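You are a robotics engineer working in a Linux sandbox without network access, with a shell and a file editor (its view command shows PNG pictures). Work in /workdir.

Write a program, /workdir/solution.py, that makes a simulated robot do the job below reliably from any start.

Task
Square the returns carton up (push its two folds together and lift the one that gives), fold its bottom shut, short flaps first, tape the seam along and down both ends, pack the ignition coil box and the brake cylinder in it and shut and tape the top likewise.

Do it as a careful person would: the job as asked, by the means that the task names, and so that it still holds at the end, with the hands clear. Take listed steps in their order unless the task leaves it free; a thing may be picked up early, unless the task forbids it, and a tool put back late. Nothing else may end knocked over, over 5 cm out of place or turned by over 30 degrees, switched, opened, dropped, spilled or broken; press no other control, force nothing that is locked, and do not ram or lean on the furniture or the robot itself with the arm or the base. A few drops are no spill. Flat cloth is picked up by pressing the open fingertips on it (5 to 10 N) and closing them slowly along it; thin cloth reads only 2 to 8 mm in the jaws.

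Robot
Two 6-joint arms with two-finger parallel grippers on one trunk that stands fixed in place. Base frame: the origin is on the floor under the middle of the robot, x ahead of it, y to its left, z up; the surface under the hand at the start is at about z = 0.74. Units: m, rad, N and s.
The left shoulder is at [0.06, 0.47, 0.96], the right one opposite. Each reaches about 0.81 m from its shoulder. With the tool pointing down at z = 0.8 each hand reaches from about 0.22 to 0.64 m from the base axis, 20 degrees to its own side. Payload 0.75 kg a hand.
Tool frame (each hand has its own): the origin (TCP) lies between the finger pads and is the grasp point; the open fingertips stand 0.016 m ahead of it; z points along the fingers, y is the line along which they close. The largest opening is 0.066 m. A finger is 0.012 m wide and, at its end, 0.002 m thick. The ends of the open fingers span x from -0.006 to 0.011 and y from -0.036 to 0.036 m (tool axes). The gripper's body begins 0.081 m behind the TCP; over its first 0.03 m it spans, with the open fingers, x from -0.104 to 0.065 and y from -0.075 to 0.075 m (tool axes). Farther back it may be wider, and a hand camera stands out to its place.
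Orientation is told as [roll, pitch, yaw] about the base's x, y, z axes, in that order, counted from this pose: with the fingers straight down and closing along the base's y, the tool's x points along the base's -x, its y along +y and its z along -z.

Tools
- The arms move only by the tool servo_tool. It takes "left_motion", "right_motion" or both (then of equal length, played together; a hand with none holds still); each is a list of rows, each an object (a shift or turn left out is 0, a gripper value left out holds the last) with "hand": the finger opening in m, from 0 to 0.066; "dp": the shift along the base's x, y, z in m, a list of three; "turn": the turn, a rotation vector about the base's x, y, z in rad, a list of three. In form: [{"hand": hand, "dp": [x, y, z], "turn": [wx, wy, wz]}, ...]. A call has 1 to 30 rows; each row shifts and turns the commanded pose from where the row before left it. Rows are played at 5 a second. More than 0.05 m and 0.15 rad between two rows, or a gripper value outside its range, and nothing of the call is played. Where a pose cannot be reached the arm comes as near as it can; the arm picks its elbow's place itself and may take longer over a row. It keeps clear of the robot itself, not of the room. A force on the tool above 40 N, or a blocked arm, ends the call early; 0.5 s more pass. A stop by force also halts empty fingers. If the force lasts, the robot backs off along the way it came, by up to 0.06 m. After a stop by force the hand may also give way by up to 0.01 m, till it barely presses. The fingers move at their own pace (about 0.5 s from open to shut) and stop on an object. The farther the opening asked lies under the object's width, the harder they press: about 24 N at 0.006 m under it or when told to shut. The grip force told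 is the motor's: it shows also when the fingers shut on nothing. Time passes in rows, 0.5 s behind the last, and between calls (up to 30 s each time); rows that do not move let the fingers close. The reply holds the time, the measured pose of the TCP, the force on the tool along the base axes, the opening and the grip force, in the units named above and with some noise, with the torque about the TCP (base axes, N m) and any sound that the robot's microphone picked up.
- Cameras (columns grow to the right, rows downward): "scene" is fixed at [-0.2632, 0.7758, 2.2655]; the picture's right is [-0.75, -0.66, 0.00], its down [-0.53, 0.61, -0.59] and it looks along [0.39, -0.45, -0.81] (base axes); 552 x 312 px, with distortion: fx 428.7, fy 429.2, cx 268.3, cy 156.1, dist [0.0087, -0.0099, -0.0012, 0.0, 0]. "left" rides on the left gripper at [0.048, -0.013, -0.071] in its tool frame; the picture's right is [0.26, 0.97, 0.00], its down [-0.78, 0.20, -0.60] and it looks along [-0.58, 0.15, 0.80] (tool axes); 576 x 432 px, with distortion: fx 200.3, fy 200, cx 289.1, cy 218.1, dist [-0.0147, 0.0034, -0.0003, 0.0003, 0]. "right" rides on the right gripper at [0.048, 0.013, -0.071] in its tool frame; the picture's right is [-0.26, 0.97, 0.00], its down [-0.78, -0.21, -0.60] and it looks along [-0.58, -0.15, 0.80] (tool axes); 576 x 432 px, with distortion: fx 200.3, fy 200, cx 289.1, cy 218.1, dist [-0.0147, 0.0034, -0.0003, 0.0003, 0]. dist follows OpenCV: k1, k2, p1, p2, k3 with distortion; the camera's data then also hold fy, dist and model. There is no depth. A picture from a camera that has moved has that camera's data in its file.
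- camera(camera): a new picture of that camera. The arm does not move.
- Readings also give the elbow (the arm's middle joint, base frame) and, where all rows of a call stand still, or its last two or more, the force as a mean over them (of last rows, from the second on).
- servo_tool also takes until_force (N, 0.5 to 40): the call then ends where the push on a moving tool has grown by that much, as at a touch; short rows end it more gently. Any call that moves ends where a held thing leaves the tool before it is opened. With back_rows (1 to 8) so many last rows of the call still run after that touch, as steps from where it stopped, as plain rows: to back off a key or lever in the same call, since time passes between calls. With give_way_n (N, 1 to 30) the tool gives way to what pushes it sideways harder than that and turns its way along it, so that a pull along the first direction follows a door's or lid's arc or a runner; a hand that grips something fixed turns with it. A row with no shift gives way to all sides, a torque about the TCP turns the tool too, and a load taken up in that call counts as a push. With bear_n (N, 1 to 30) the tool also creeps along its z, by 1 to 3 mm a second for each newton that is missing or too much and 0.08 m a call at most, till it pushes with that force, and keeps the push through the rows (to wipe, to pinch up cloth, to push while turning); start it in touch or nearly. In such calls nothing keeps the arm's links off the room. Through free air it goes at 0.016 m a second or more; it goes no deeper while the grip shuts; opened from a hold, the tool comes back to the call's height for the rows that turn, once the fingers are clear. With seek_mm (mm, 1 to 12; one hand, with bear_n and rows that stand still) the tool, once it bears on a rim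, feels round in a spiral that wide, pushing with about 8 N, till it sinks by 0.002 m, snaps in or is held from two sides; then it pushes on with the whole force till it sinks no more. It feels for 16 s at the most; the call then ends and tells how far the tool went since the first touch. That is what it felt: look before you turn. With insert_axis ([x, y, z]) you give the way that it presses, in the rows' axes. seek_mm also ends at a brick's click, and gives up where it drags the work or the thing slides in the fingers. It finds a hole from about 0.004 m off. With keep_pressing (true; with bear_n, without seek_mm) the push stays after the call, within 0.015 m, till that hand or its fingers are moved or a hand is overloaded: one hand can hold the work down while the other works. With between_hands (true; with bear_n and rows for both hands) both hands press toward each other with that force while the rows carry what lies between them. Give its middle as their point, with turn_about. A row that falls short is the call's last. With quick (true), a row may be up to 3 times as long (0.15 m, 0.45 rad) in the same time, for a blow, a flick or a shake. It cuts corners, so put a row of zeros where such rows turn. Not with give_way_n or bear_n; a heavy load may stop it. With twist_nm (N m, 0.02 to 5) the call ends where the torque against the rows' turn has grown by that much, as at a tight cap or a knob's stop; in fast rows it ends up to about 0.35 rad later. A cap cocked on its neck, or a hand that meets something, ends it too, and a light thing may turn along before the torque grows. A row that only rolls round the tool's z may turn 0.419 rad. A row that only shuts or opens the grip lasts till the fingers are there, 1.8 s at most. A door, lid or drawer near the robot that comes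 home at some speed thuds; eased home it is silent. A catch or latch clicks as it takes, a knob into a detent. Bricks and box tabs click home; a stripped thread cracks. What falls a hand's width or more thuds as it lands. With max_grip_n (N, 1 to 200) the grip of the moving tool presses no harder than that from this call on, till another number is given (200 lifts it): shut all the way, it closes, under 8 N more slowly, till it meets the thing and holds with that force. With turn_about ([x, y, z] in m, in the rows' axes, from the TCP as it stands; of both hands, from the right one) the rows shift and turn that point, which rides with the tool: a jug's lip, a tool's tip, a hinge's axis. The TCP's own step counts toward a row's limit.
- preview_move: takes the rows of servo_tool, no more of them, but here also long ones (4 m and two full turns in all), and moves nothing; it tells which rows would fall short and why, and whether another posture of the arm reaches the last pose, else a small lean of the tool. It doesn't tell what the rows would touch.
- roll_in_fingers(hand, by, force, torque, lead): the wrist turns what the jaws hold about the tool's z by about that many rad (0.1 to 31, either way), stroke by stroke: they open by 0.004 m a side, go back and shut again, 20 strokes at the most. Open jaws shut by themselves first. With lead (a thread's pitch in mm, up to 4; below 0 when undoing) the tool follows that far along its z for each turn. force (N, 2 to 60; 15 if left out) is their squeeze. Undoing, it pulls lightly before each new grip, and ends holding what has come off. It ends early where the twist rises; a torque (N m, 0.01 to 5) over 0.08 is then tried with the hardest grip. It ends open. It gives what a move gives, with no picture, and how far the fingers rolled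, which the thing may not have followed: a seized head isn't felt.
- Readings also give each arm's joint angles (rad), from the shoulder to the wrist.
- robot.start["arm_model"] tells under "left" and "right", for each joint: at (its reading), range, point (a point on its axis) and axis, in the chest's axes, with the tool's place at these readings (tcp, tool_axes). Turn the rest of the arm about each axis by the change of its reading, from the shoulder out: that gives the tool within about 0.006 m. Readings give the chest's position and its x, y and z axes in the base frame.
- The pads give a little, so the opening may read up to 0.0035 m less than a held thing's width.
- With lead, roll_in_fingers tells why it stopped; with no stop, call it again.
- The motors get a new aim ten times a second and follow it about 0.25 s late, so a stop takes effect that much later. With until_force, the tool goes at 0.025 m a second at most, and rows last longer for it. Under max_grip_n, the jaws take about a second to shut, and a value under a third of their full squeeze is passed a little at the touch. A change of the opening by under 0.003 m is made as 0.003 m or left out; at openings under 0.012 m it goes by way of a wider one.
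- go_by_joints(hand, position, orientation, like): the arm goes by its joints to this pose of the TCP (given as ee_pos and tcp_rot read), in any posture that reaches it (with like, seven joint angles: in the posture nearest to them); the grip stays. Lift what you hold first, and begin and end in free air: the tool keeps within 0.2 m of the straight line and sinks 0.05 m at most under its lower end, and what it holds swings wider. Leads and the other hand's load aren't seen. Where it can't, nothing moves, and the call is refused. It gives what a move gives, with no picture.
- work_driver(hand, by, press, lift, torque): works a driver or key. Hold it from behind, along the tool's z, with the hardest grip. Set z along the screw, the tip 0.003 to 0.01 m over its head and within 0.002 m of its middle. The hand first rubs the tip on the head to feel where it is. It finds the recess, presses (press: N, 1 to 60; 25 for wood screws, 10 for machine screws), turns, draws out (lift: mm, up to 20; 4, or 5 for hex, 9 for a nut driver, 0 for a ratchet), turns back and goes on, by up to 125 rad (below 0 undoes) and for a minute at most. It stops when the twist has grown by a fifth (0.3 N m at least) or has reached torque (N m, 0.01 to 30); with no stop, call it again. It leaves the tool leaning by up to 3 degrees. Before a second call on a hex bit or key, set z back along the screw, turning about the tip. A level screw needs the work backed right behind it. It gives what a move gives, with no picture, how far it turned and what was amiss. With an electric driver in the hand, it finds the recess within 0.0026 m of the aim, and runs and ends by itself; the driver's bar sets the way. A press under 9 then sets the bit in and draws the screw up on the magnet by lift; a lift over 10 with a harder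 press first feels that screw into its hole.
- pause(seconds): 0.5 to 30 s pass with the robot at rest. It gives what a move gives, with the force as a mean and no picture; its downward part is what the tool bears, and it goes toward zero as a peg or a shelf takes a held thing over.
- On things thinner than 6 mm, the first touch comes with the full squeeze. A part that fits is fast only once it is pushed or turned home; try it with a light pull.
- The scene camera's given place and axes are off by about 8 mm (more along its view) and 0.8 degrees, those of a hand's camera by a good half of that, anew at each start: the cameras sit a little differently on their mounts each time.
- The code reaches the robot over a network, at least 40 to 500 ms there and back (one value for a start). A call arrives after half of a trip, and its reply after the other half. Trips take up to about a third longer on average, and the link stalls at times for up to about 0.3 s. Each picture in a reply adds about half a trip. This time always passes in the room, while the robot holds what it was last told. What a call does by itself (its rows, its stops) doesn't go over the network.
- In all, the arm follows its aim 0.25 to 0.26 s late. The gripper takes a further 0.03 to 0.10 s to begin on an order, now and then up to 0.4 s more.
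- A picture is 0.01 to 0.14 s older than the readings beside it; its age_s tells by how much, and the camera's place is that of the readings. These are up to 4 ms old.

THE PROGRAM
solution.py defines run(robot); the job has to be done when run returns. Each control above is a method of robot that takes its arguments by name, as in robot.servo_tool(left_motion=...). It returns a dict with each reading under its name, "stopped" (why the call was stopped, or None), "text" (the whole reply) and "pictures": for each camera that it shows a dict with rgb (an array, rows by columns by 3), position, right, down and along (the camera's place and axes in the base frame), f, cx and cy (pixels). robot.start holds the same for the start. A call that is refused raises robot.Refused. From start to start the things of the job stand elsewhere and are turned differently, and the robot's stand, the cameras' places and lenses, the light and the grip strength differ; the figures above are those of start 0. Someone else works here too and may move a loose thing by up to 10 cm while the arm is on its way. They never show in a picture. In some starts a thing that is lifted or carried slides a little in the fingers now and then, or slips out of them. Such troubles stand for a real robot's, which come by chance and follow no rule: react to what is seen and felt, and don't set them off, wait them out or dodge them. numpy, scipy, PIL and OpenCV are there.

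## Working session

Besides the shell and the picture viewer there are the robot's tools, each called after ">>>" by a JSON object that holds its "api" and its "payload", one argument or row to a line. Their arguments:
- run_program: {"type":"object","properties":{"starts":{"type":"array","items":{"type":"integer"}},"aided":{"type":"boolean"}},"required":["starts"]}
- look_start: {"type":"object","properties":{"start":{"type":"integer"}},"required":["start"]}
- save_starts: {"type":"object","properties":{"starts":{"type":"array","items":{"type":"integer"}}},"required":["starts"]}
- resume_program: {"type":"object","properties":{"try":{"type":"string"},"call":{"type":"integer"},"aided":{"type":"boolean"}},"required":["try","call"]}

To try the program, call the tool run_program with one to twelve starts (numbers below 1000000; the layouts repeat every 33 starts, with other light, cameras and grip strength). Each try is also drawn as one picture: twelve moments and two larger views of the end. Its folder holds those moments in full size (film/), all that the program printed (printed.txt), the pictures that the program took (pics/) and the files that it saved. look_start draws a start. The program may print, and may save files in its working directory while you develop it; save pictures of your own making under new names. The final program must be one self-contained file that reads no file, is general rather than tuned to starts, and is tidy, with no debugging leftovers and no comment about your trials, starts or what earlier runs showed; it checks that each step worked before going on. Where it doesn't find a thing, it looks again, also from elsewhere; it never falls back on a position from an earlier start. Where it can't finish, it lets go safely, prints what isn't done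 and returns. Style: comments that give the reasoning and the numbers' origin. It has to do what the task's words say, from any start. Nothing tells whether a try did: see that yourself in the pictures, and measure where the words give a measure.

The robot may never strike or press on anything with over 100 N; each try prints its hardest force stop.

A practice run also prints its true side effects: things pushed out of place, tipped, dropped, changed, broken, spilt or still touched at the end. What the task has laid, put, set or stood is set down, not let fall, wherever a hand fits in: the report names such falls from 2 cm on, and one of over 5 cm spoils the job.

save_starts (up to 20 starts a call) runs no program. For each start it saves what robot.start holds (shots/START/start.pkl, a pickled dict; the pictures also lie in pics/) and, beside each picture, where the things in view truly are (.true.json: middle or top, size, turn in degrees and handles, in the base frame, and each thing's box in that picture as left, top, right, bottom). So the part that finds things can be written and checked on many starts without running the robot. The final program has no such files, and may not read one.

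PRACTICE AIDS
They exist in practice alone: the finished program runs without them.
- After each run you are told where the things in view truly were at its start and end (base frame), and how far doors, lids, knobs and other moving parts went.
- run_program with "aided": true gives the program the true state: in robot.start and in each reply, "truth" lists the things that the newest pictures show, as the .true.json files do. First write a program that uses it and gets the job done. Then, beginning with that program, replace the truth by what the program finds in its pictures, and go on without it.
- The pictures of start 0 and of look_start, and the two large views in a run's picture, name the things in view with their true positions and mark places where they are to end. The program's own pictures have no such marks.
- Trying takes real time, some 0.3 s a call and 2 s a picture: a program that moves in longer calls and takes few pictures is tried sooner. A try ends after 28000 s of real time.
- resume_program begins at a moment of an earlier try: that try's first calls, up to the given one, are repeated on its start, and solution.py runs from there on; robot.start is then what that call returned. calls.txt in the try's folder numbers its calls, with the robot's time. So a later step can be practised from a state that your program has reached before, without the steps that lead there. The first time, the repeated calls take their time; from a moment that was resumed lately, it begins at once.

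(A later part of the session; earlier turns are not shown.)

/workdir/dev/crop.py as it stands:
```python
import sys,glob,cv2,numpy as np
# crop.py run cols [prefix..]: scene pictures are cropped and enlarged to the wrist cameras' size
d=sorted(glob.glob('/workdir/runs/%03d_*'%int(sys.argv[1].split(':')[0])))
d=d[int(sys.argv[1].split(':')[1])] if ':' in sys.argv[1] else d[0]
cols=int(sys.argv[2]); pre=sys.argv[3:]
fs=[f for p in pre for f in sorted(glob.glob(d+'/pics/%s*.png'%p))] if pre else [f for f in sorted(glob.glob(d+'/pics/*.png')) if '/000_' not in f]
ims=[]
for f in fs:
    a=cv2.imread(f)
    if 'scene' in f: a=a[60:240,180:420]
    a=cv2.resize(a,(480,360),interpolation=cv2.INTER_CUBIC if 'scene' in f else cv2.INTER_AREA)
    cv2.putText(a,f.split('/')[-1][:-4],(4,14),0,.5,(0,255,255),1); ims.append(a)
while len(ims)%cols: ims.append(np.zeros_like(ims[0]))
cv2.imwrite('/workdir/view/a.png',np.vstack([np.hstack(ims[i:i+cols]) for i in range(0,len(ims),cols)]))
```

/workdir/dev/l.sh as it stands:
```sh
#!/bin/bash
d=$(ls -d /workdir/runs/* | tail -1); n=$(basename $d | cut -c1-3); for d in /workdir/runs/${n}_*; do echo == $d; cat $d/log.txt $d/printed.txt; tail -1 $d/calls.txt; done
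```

>>> {"api": "resume_program", "payload": {
  "try": "052_start0",
  "call": 222,
  "aided": true
}}

```text
start 0: the program ran to its end; ended at 356 s after 13 calls; force stops 1, the hardest at 46 N; side effects: returns gun is still touched; picture: runs/053_start0/film.png
truly, at the start (base frame, m): returns carton middle [0.352, -0.065, 0.742], turned -90.0 degrees; ignition coil box middle [0.461, 0.373, 0.767], turned -166.0 degrees; returns carton inside top [0.307, -0.065, 0.828], turned -90.0 degrees; brake cylinder middle [0.409, 0.245, 0.763], turned 80.0 degrees; returns carton left wall middle [0.352, -0.03, 0.749], turned to 2.0 degrees (shut 90.0, open 0.0); returns carton left bottom flap middle [0.262, -0.03, 0.749], turned to 0.0 degrees (shut 90.0, open 0.0); returns carton front bottom flap middle [0.258, -0.065, 0.742], turned to 0.0 degrees (shut 90.0, open 0.0); returns carton left top flap middle [0.442, -0.03, 0.749], turned to 0.0 degrees (shut 90.0, open 0.0); returns carton front top flap middle [0.446, -0.065, 0.742], turned to 0.0 degrees (shut 90.0, open 0.0); returns carton back wall middle [0.352, -0.235, 0.752], turned to 178.0 degrees (shut 90.0, open 0.0); returns carton back bottom flap middle [0.258, -0.235, 0.752], turned to 0.0 degrees (shut 90.0, open 0.0); returns carton back top flap middle [0.446, -0.235, 0.752], turned to 0.0 degrees (shut 90.0, open 0.0); carton leaflet middle [0.682, -0.15, 0.873], turned -90.0 degrees
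truly, at the end (base frame, m): returns carton middle [0.252, -0.111, 0.876], turned -95.0 degrees; ignition coil box middle [0.461, 0.373, 0.767], turned -166.0 degrees; returns carton inside top [0.339, -0.118, 0.921], turned -95.0 degrees; brake cylinder middle [0.409, 0.245, 0.763], turned 80.0 degrees; returns carton left bottom flap middle [0.345, -0.041, 0.923], turned to 90.0 degrees (shut 90.0, open 0.0); returns carton left wall middle [0.349, 0.002, 0.876], turned to 88.9 degrees (shut 90.0, open 0.0); returns carton front bottom flap middle [0.295, -0.114, 0.927], turned to 90.3 degrees (shut 90.0, open 0.0); red tape gun middle [0.396, -0.295, 1.078], turned 90.0 degrees; returns carton back bottom flap middle [0.382, -0.125, 0.927], turned to 90.2 degrees (shut 90.0, open 0.0); returns carton left top flap middle [0.349, 0.002, 0.787], turned to -0.0 degrees (shut 90.0, open 0.0); returns carton back wall middle [0.425, -0.128, 0.876], turned to 91.1 degrees (shut 90.0, open 0.0); returns carton front top flap middle [0.253, -0.111, 0.783], turned to 1.3 degrees (shut 90.0, open 0.0); returns carton right bottom flap middle [0.332, -0.198, 0.923], turned to 90.0 degrees (shut 90.0, open 0.0); returns carton right wall middle [0.328, -0.241, 0.876], turned to 88.9 degrees (shut 90.0, open 0.0); returns carton right top flap middle [0.328, -0.241, 0.787], turned to 0.0 degrees (shut 90.0, open 0.0); carton leaflet middle [0.682, -0.15, 0.873], turned -90.0 degrees
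truly, parts that move: returns carton left wall turns from 90 (shut) to 0 (open) degrees: 2 at the start, 2 to 88.9 on the way, 88.9 at the end; returns carton left bottom flap turns from 90 (shut) to 0 (open) degrees: 0 at the start, 0 to 90 on the way, 90 at the end; returns carton front bottom flap turns from 90 (shut) to 0 (open) degrees: 0 at the start, 0 to 90.3 on the way, 90.3 at the end; returns carton left top flap turns from 90 (shut) to 0 (open) degrees: 0 at the start, 0 to 0 on the way, -0 at the end; returns carton front top flap turns from 90 (shut) to 0 (open) degrees: 0 at the start, 0 to 3.7 on the way, 1.3 at the end; returns carton back wall turns from 90 (shut) to 0 (open) degrees: 178 at the start, 91.1 to 178 on the way, 91.1 at the end; returns carton back bottom flap turns from 90 (shut) to 0 (open) degrees: 0 at the start, 0 to 90.2 on the way, 90.2 at the end; returns carton back top flap turns from 90 (shut) to 0 (open) degrees: 0 at the start, 0 to 0 on the way, 0 at the end
```

```bash
cd /workdir && dev/l.sh | sed 's/ b:l.*//'; python3 dev/crop.py 53 3 $(ls runs/053*/pics | grep png | tail -5 | cut -c1-3)
```

```text
== /workdir/runs/053_start0
#3 t344 R(355,-46,1122) e2,3,-6 r0 F10,13,3 w22 c[.336,-.128,.921] y-5 W88.9
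     roller [ -9. 211.  -2.] th 114 lat 3 blade [186.  -1.]
  NOTE ['heard: snap']
#4 t345 R(355,-41,1120) e1,3,-7 r0 F7,9,0 w22 c[.336,-.128,.921] y-5 W88.9
     roller [-10. 223.   1.] th 116 lat 4 blade [197.   0.]
#6 t347 R(366,-72,1171) e2,3,-5 r1 F-10,-10,-13 w22 c[.336,-.128,.921] y-5 W88.9
#7 t350 R(406,-323,1172) e2,1,-5 r1 F10,2,1 w22 c[.336,-.128,.921] y-5 W88.9
#10 t353 L(274,-54,989) e-2,7,-25 r3 F1,-1,-5 w0 c[.334,-.124,.921] y-6 W88.9
  NOTE ['stops so far: 1, the hardest at 46 N', 'stopped in row 11 (left hand): the force on the tool passed its limit at 46 N (the readings are from after the stop); the commanded pose is now the measured one']
#11 t355 L(290,-4,945) e0,0,0 r0 F-2,3,1 w0 c[.339,-.118,.921] y-5 W88.9
235 355.6 s camera
```

View /workdir/view/a.png

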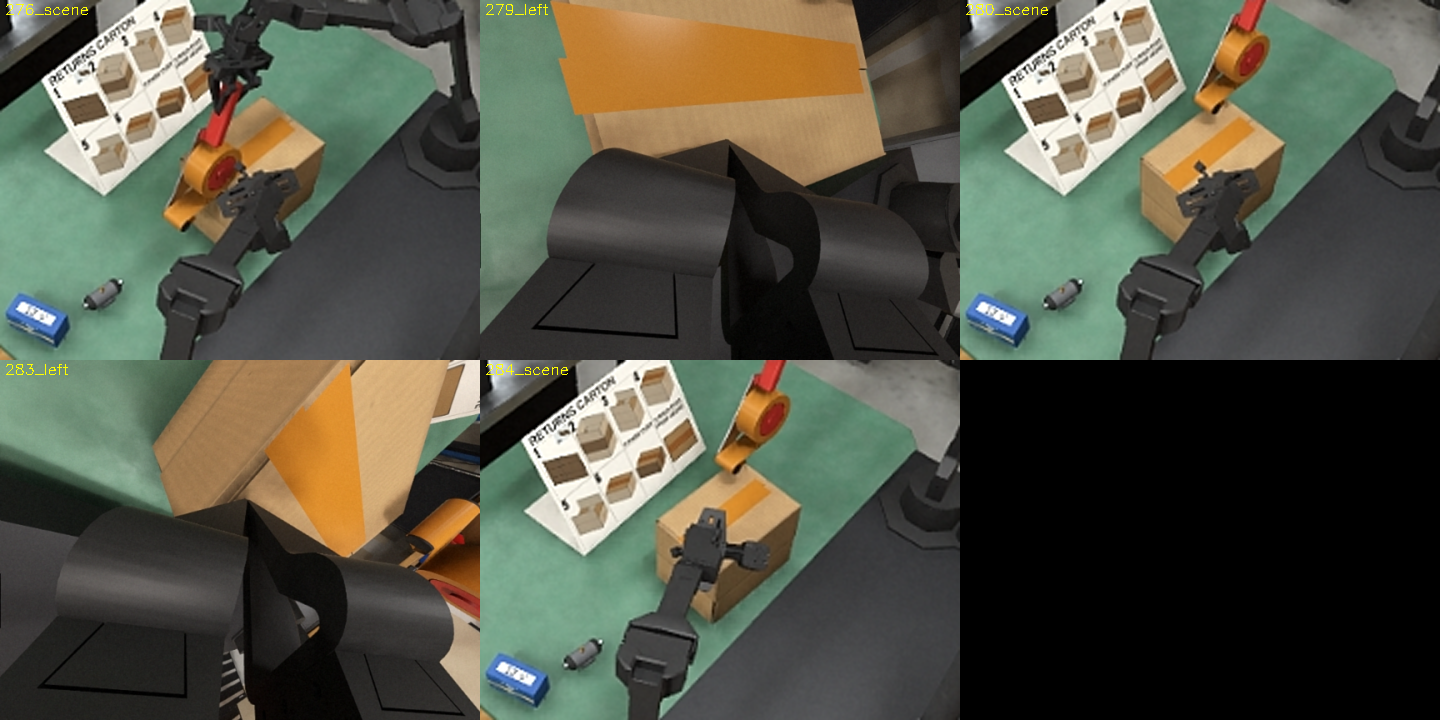

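```bash
cd /workdir; ls dev runs | head -150
```

```text
dev:
a.py
b.sh
bot.py
col.py
crop.py
dbg.py
gunlib.py
kin.py
l.sh
lib.py
mo.py
mont.py
show.sh
sq0.py
t1.py
t10.py
t11.py
t12.py
t13.py
t14.py
t15.py
t16.py
t17.py
t18.py
t19.py
t2.py
t20.py
t21.py
t22.py
t23.py
t24.py
t25.py
t26.py
t27.py
t28.py
t3.py
t4.py
t5.py
t6.py
t7.py
t8.py
t9.py
up.py
vis.py

runs:
003_start11
004_start0
005_start0
006_start19
007_start0
008_start0
009_start0
010_start0
011_start0
012_start0
013_start0
014_start0
015_start0
016_start0
017_start0
018_start0
019_start0
020_start0
021_start0
022_start0
023_start0
024_start0
025_start0
026_start0
027_start0
028_start0
029_start0
030_start0
031_start0
032_start0
033_start0
034_start0
035_start0
036_start0
036_start12
036_start5
037_start0
038_start0
039_start0
040_start0
041_start0
042_start0
043_start0
044_start0
045_start0
046_start0
047_start0
048_start0
049_start0
050_start0
051_start0
052_start0
053_start0
```

```bash
cd /workdir/dev; cat kin.py mo.py dbg.py lib.py b.sh l.sh
```

```text
import math
import numpy as np, cv2
from scipy.spatial.transform import Rotation as Rot
R0=np.diag([-1.,1,-1])
def R_of(rpy): return Rot.from_euler('xyz',rpy).as_matrix()@R0
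def rpy_of(R): return Rot.from_matrix(R@R0).as_euler('xyz')
def Rx(a): c,s=math.cos(a),math.sin(a); return np.array([[1,0,0],[0,c,-s],[0,s,c]])
def Ry(a): c,s=math.cos(a),math.sin(a); return np.array([[c,0,s],[0,1,0],[-s,0,c]])
def Rz(a): c,s=math.cos(a),math.sin(a); return np.array([[c,-s,0],[s,c,0],[0,0,1]])
def rv(w): return Rot.from_rotvec(w).as_matrix()
def logR(R): return Rot.from_matrix(R).as_rotvec()
def unit(v): v=np.asarray(v,float); return v/np.linalg.norm(v)
def V(*a): return np.array(a,float)
def wrap(a): return (a+np.pi)%(2*np.pi)-np.pi
SIDE={'left':1,'right':-1}
UP,UPA,FORE,HAND=math.hypot(.3,.05955),math.atan2(.05955,.3),.3,.1999
QLO=V(-3.054,-1.815,.035,-3.054,-1.832,-3.054); QHI=V(3.054,1.221,3.106,3.054,2.199,3.054)
def shoulder(h): return V(.06,.47*SIDE[h],.96)
def fk(h,q,full=False):
    m=-SIDE[h]; A=Rz(m*q[0]); e=shoulder(h)+A@Ry(q[1]+UPA)@V(0,0,UP)
    B=A@Ry(q[1]+q[2]); w=e+B[:,2]*FORE
    R=B@Rz(m*q[3])@Ry(q[4])@Rz(m*q[5]); p=w+R[:,2]*HAND
    return (p,R,e,w) if full else (p,R)
def ik(h,p,R):
    m=-SIDE[h]; w=p-R[:,2]*HAND-shoulder(h); d=np.linalg.norm(w)
    if d>UP+FORE-1e-4 or d<.06: return []
    a=math.atan2(w[1],w[0]); el=math.atan2(math.hypot(w[0],w[1]),w[2])
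    up=el-math.acos((UP*UP+d*d-FORE*FORE)/(2*UP*d)); fo=el+math.acos((FORE*FORE+d*d-UP*UP)/(2*FORE*d))
    W=(Rz(a)@Ry(fo)).T@R; out=[]
    for s in (1,-1):
        q5=s*math.acos(max(-1,min(1,W[2,2])))
        q4=math.atan2(s*W[1,2],s*W[0,2]); q6=math.atan2(s*W[2,1],-s*W[2,0])
        q=V(m*a,up-UPA,fo-up+UPA,m*q4,q5,m*q6)
        if np.all(q>=QLO) and np.all(q<=QHI): out.append(q)
    return out
def frame(z,x=None,y=None):
    z=unit(z)
    if x is not None: x=unit(np.asarray(x,float)-z*np.dot(x,z)); y=np.cross(z,x)
    else: y=unit(np.asarray(y,float)-z*np.dot(y,z)); x=np.cross(y,z)
    return np.column_stack([x,y,z])
def jac(h,q):
    p,R=fk(h,q); J=np.zeros((6,6))
    for j in range(6):
        d=np.array(q,float); d[j]+=1e-6; a,B=fk(h,d); J[:3,j]=(a-p)/1e-6; J[3:,j]=logR(B@R.T)/1e-6
    return J
L, RT = 'left', 'right'
Z = V(0, 0, 1)
TIP = .016
rad = np.radians
class Unreachable(Exception): pass
def load_terms(h, q):
    p, _, e, w = fk(h, q, True); a = -SIDE[h] * q[0]; out = V(math.cos(a), math.sin(a), 0)
    re, rw, rt = ((x - shoulder(h)) @ out for x in (e, w, p))
    g1 = .8 * re + 1.2 * rw + .4 * rt
    sag = V(0, .0223 * g1, .0168 * (rw - re + .4 * (rt - re)), 0, .0075 * (rt - rw), 0)
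    return sag, V(.0028, .003 + .0127 * abs(g1), .0071, .0023, .0033, 0)
def solve(h, pose, near):
    qs = [q for q in ik(h, *pose) if q[2] > .4]
    if not qs: raise Unreachable('%s hand at %s' % (h, np.round(pose[0], 3)))
    return min(qs, key=lambda q: abs(q - near).sum())
def between(a, b, f):
    return a[0] + (b[0] - a[0]) * f, rv(logR(b[1] @ a[1].T) * f) @ a[1]
def rows_needed(a, b, step, turn):
    return int(max(np.linalg.norm(b[0] - a[0]) / step, np.linalg.norm(logR(b[1] @ a[1].T)) / turn)) + 1
class Hands:
    def __init__(s, robot):
        s.robot, s.r = robot, robot.start
        s.q, s.lead, s.sent, s.aim = {}, {}, {}, {}
        for h in SIDE: s.resync(h)
    def pose(s, h): return np.array(s.r[h + '_ee_pos']), R_of(s.r[h + '_tcp_rot'])
    def joints(s, h): return np.delete(s.r[h + '_joint angles'], 2)
    def force(s, h): return np.array(s.r[h + '_contact_force'])
    def width(s, h): return s.r[h + '_width']
    def lag(s, h): return s.pose(h)[0] - s.aim[h][0]
    def resync(s, h, stopped=False):
        s.q[h], s.aim[h], s.lead[h] = s.joints(h), s.pose(h), np.zeros(6)
        s.sent[h] = s.pose(h) if stopped else fk(h, s.q[h] - load_terms(h, s.q[h])[0])
    def call(s, tool, **kw):
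        s.r = getattr(s.robot, tool)(**kw); return s.r
    def play(s, paths, grip=None, free=False, **kw):
        n = max(len(p) for p in paths.values())
        plan = {}
        for h, path in paths.items():
            q, lead, plan[h] = s.q[h], s.lead[h], []
            for pose in list(path) + [path[-1]] * (n - len(path)):
                q1 = solve(h, pose, q)
                if abs(q1 - q).max() > 1.2: raise Unreachable('%s wrist would flip at %s' % (h, np.round(pose[0], 3)))
                sag, band = load_terms(h, q1)
                lead = np.clip(lead + 6 * (q1 - q), -band, band); q = q1
                plan[h].append((fk(h, q + lead - sag), q, lead, pose))
        rows = {h: [] for h in paths}; last = {h: s.sent[h] for h in paths}
        for i in range(n):
            m = max(rows_needed(last[h], plan[h][i][0], .048, .145) for h in paths)
            for h in paths:
                rows[h] += [(between(last[h], plan[h][i][0], k / m), *plan[h][i][1:]) for k in range(1, m + 1)]
                last[h] = plan[h][i][0]
        done = True
        for i in range(0, len(rows[h]), 30):
            args = {}
            for h in paths:
                args[h + '_motion'] = out = []
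                for pose, s.q[h], s.lead[h], s.aim[h] in rows[h][i:i + 30]:
                    out.append({'dp': (pose[0] - s.sent[h][0]).tolist(), 'turn': logR(pose[1] @ s.sent[h][1].T).tolist()})
                    s.sent[h] = pose
                if grip and h in grip and i == 0: out[0]['hand'] = float(grip[h])
            r = s.call('servo_tool', **args, **kw)
            if r['stopped'] or 'as far as the arm can' in r['text']:
                for h in paths: s.resync(h, bool(r['stopped']))
                done = False; break
        s.report(paths)
        if done and free:
            for h in paths:
                p, R = s.pose(h); w = logR(R @ s.aim[h][1].T)
                s.sent[h] = s.sent[h][0] + .7 * s.lag(h), rv(.7 * w) @ s.sent[h][1]
        return done
    def report(s, hands): pass
    def through(s, ways, step=.03, **kw):
        """Straight lines through the given poses; both hands in step."""
        paths = {h: [s.aim[h]] for h in ways}
        for i in range(max(len(w) for w in ways.values())):
            ends = {h: (paths[h][-1], w[min(i, len(w) - 1)]) for h, w in ways.items()}
            n = max(rows_needed(a, b, step, min(.12, 8 * step)) for a, b in ends.values())
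            for h, (a, b) in ends.items(): paths[h] += [between(a, b, k / n) for k in range(1, n + 1)]
        return s.play({h: p[1:] for h, p in paths.items()}, **kw)
    def to(s, poses, step=.03, **kw): return s.through({h: [p] for h, p in poses.items()}, step, **kw)
    def by(s, shifts, step=.03, **kw): return s.to({h: (s.aim[h][0] + V(*d), s.aim[h][1]) for h, d in shifts.items()}, step, **kw)
    def hold(s, hands, rows=2, **kw): return s.play({h: [s.aim[h]] * rows for h in hands}, **kw)
    def grip(s, widths, rows=3, **kw): return s.hold(widths, rows, grip=widths, **kw)
    def swing(s, poses, **kw):
        """Evenly in the joints, which gets round the wrist's limits."""
        ends = {}
        for h, pose in poses.items():
            qs = [q for q in ik(h, *pose) if q[2] > .4 and q[4] * s.q[h][4] > 0]
            if not qs: raise Unreachable('%s hand at %s' % (h, np.round(pose[0], 3)))
            ends[h] = qs[0]
        n = 1
        while True:
            paths = {h: [fk(h, s.q[h] + (q - s.q[h]) * k / n) for k in range(n + 1)] for h, q in ends.items()}
            if all(rows_needed(a, b, .04, .135) == 1 for p in paths.values() for a, b in zip(p, p[1:])) and all(abs(q - s.q[h]).max() / n < .3 for h, q in ends.items()): break
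            n += 1 + n // 6
        return s.play({h: p[1:] for h, p in paths.items()}, **kw)
np.set_printoptions(suppress=True,precision=4,linewidth=200)
_log=open('log.txt','w')
def print(*a):
    _log.write(' '.join(str(x) for x in a)+'\n'); _log.flush()
class Dbg(Hands):
    verbose=True; quiet=False
    def __init__(s,robot):
        s.T={}; s.seen=[]; s.n=0; super().__init__(robot); s.note(s.r)
    def note(s,r):
        t=r.get('truth') or []
        for x in t: s.T[x['name'].replace('returns carton ','')]=x
        s.seen=[x['name'].replace('returns carton ','') for x in t]
    def call(s,tool,**kw):
        r=super().call(tool,**kw); s.note(r); s.n+=1
        x=[l for l in r['text'].split('\n') if l and not l.startswith(('left_','right_','chest','t: ','truth')) and 'joints allow' not in l]
        if x: print('  NOTE',x)
        return r
    def cam(s,c):
        r=s.robot.camera(camera=c); s.note(r); s.n+=1; return r['pictures'][c]
    def state(s):
        T=s.T; o=''
        if 'inside' in s.seen: o+=' c%s y%g'%(str(T['inside']['top']).replace('0.','.').replace(' ',''),T['inside']['yaw']+90)
        for n in ['left wall','right wall','back wall']:
            if n in s.seen: o+=' W%g'%round(T[n]['now'] if n!='back wall' else 180-T[n]['now'],1); break
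        for e in ['bottom','top']:
            o+=' '+e[0]+':'+','.join('%s%d'%(w[0],round(T[w+' '+e+' flap']['now'])) for w in ['left','right','front','back'] if w+' '+e+' flap' in s.seen)
        return o
    def report(s,hands):
        if s.quiet: return
        o='#%d t%.0f'%(s.n,s.r['t']); f=lambda v:','.join('%d'%round(x) for x in v)
        for h in hands:
            p,R=s.pose(h); o+=' %s(%s) e%s r%.0f F%s w%.0f'%(h[0].upper(),f(p*1000),f(s.lag(h)*1000),np.degrees(np.linalg.norm(logR(R@s.aim[h][1].T))),f(s.force(h)),s.width(h)*1000)
        print(o+(s.state() if s.verbose else ''))
d=np.radians
B={}
def box(b):
    B['c']=np.array(b.T['inside']['top'])+V(0,0,.003); B['R']=Rz(d(b.T['inside']['yaw']+90))
def W(tip,R): R=B['R']@R; return B['c']+B['R']@tip-R[:,2]*TIP,R
def fork(a,dl=65,r=.05,ins=.035,back=0,dz=0):
    u=V(-np.sin(d(a)),0,np.cos(d(a))); z=-(u*np.cos(d(dl))+V(0,-1,0)*np.sin(d(dl)))
    return W(V(.087,-.119+ins,.004+dz)+u*r-z*back,frame(z,x=u))
def poke(h,s,a,r,y=0,e=55,off=.004,lead=0):
    a=d(a)
    return W(V(s*(.087-r*np.sin(a)+off*np.cos(a)-lead),y,.004+r*np.cos(a)+off*np.sin(a)),frame(V(0,-SIDE[h]*np.cos(d(e)),-np.sin(d(e))),x=Z))
def gun(b,tag=''):
    if 'red tape gun' not in b.seen: print('   gun unseen'); return
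    g=b.T['red tape gun']; p,R=b.pose(RT); c=np.array(g['centre']); h=np.array(g['handles'][0])
    e=R.T@unit(c-h)
    print('   gun',tag,'H',np.round(R.T@(h-p),3),'alpha %.1f'%np.degrees(math.atan2(e[0],e[2])),'inpl %.1f'%np.degrees(abs(np.arcsin(e[1]))-.1808),g['foot_top_z'],b.r['right_torque'],np.round(b.joints(RT),1))
def gpose(c,m,th,lat=0):
    th=d(th); gx=-(np.cos(th)*m+np.sin(th)*Z); gy=-np.sin(th)*m+np.cos(th)*Z
    R=rv(m*lat)@frame(gx,y=-gy)
    return c-R@V(.004,.035,.234),R
def goj(b,h,pose,sign=1):
    q=[q for q in ik(h,*pose) if q[4]*sign>0][0]
    b.call('go_by_joints',hand=h,position=pose[0].tolist(),orientation=rpy_of(pose[1]).tolist(),like=np.insert(q,2,0).tolist()); b.resync(h); b.report([h])
def forkL(a,dl=65,r=.05,ins=.035,back=0,dz=0):
    u=V(np.sin(d(a)),0,np.cos(d(a))); z=-(u*np.cos(d(dl))+V(0,1,0)*np.sin(d(dl)))
    return W(V(-.087,.119-ins,.004+dz)+u*r-z*back,frame(z,x=u))
def getgun(b):
    H=V(.472,-.642,.769); R=R_of([0,0,np.pi]); b.quiet=True
    b.swing({RT:(V(.42,-.45,1.02),R0)})
    b.swing({RT:(H+V(0,0,.14),R)},grip={RT:.05},free=True); b.cam(RT)
    b.to({RT:(H+V(0,0,.03),R)},free=True); b.by({RT:(0,0,-.06)},step=.004,until_force=7); z=b.pose(RT)[0][2]
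    b.to({RT:(V(H[0],H[1],z+.012),R)},step=.01); b.grip({RT:0},5)
    b.by({RT:(.02,0,.30)},step=.012)
    b.to({RT:(b.aim[RT][0]+V(-.03,0,0),Ry(-d(22))@R)}); b.quiet=False
    b.swing({RT:(V(.40,-.45,1.08),R0)}); gun(b)
def roller(b,pr=True):
    if 'red tape gun' not in b.seen: print('   gun unseen'); return
    g=b.T['red tape gun']; p,R=b.pose(RT); c=np.array(g['centre']); h=np.array(g['handles'][0])
    e=unit(c-h); n=unit(R[:,0]-e*(R[:,0]@e)); gx=rv(-n*.1808)@e; gy=np.cross(n,gx)
    r=h+.234*gx-.033*gy; c0=np.array(b.T['inside']['top'])+V(0,0,.003); Rb=Rz(d(b.T['inside']['yaw']+90))
    o=Rb.T@(r-c0); a=-Rb.T@gx
    if pr: print('     roller',np.round(o*1000),'th %.0f lat %.0f'%(np.degrees(math.atan2(a[2],a[1])),np.degrees(a[0])),'blade',np.round(1000*Rb.T@(h+.223*gx-.01*gy-c0))[1:])
    return o
def rot_about_roller(b,dth,shift=V(0,0,0),n=3):
    p,R=b.aim[RT]; r=p+R@V(.004,.035,.234); ax=B['R']@V(1,0,0); o=[]
    for k in range(1,n+1):
        Q=rv(ax*d(dth)*k/n); o.append((r+shift*k/n+Q@(p-r),Q@R))
    return o
#!/bin/bash
cd /workdir/dev; cat kin.py mo.py dbg.py "$@" > ../solution.py; python3 -m py_compile ../solution.py
#!/bin/bash
d=$(ls -d /workdir/runs/* | tail -1); n=$(basename $d | cut -c1-3); for d in /workdir/runs/${n}_*; do echo == $d; cat $d/log.txt $d/printed.txt; tail -1 $d/calls.txt; done
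```

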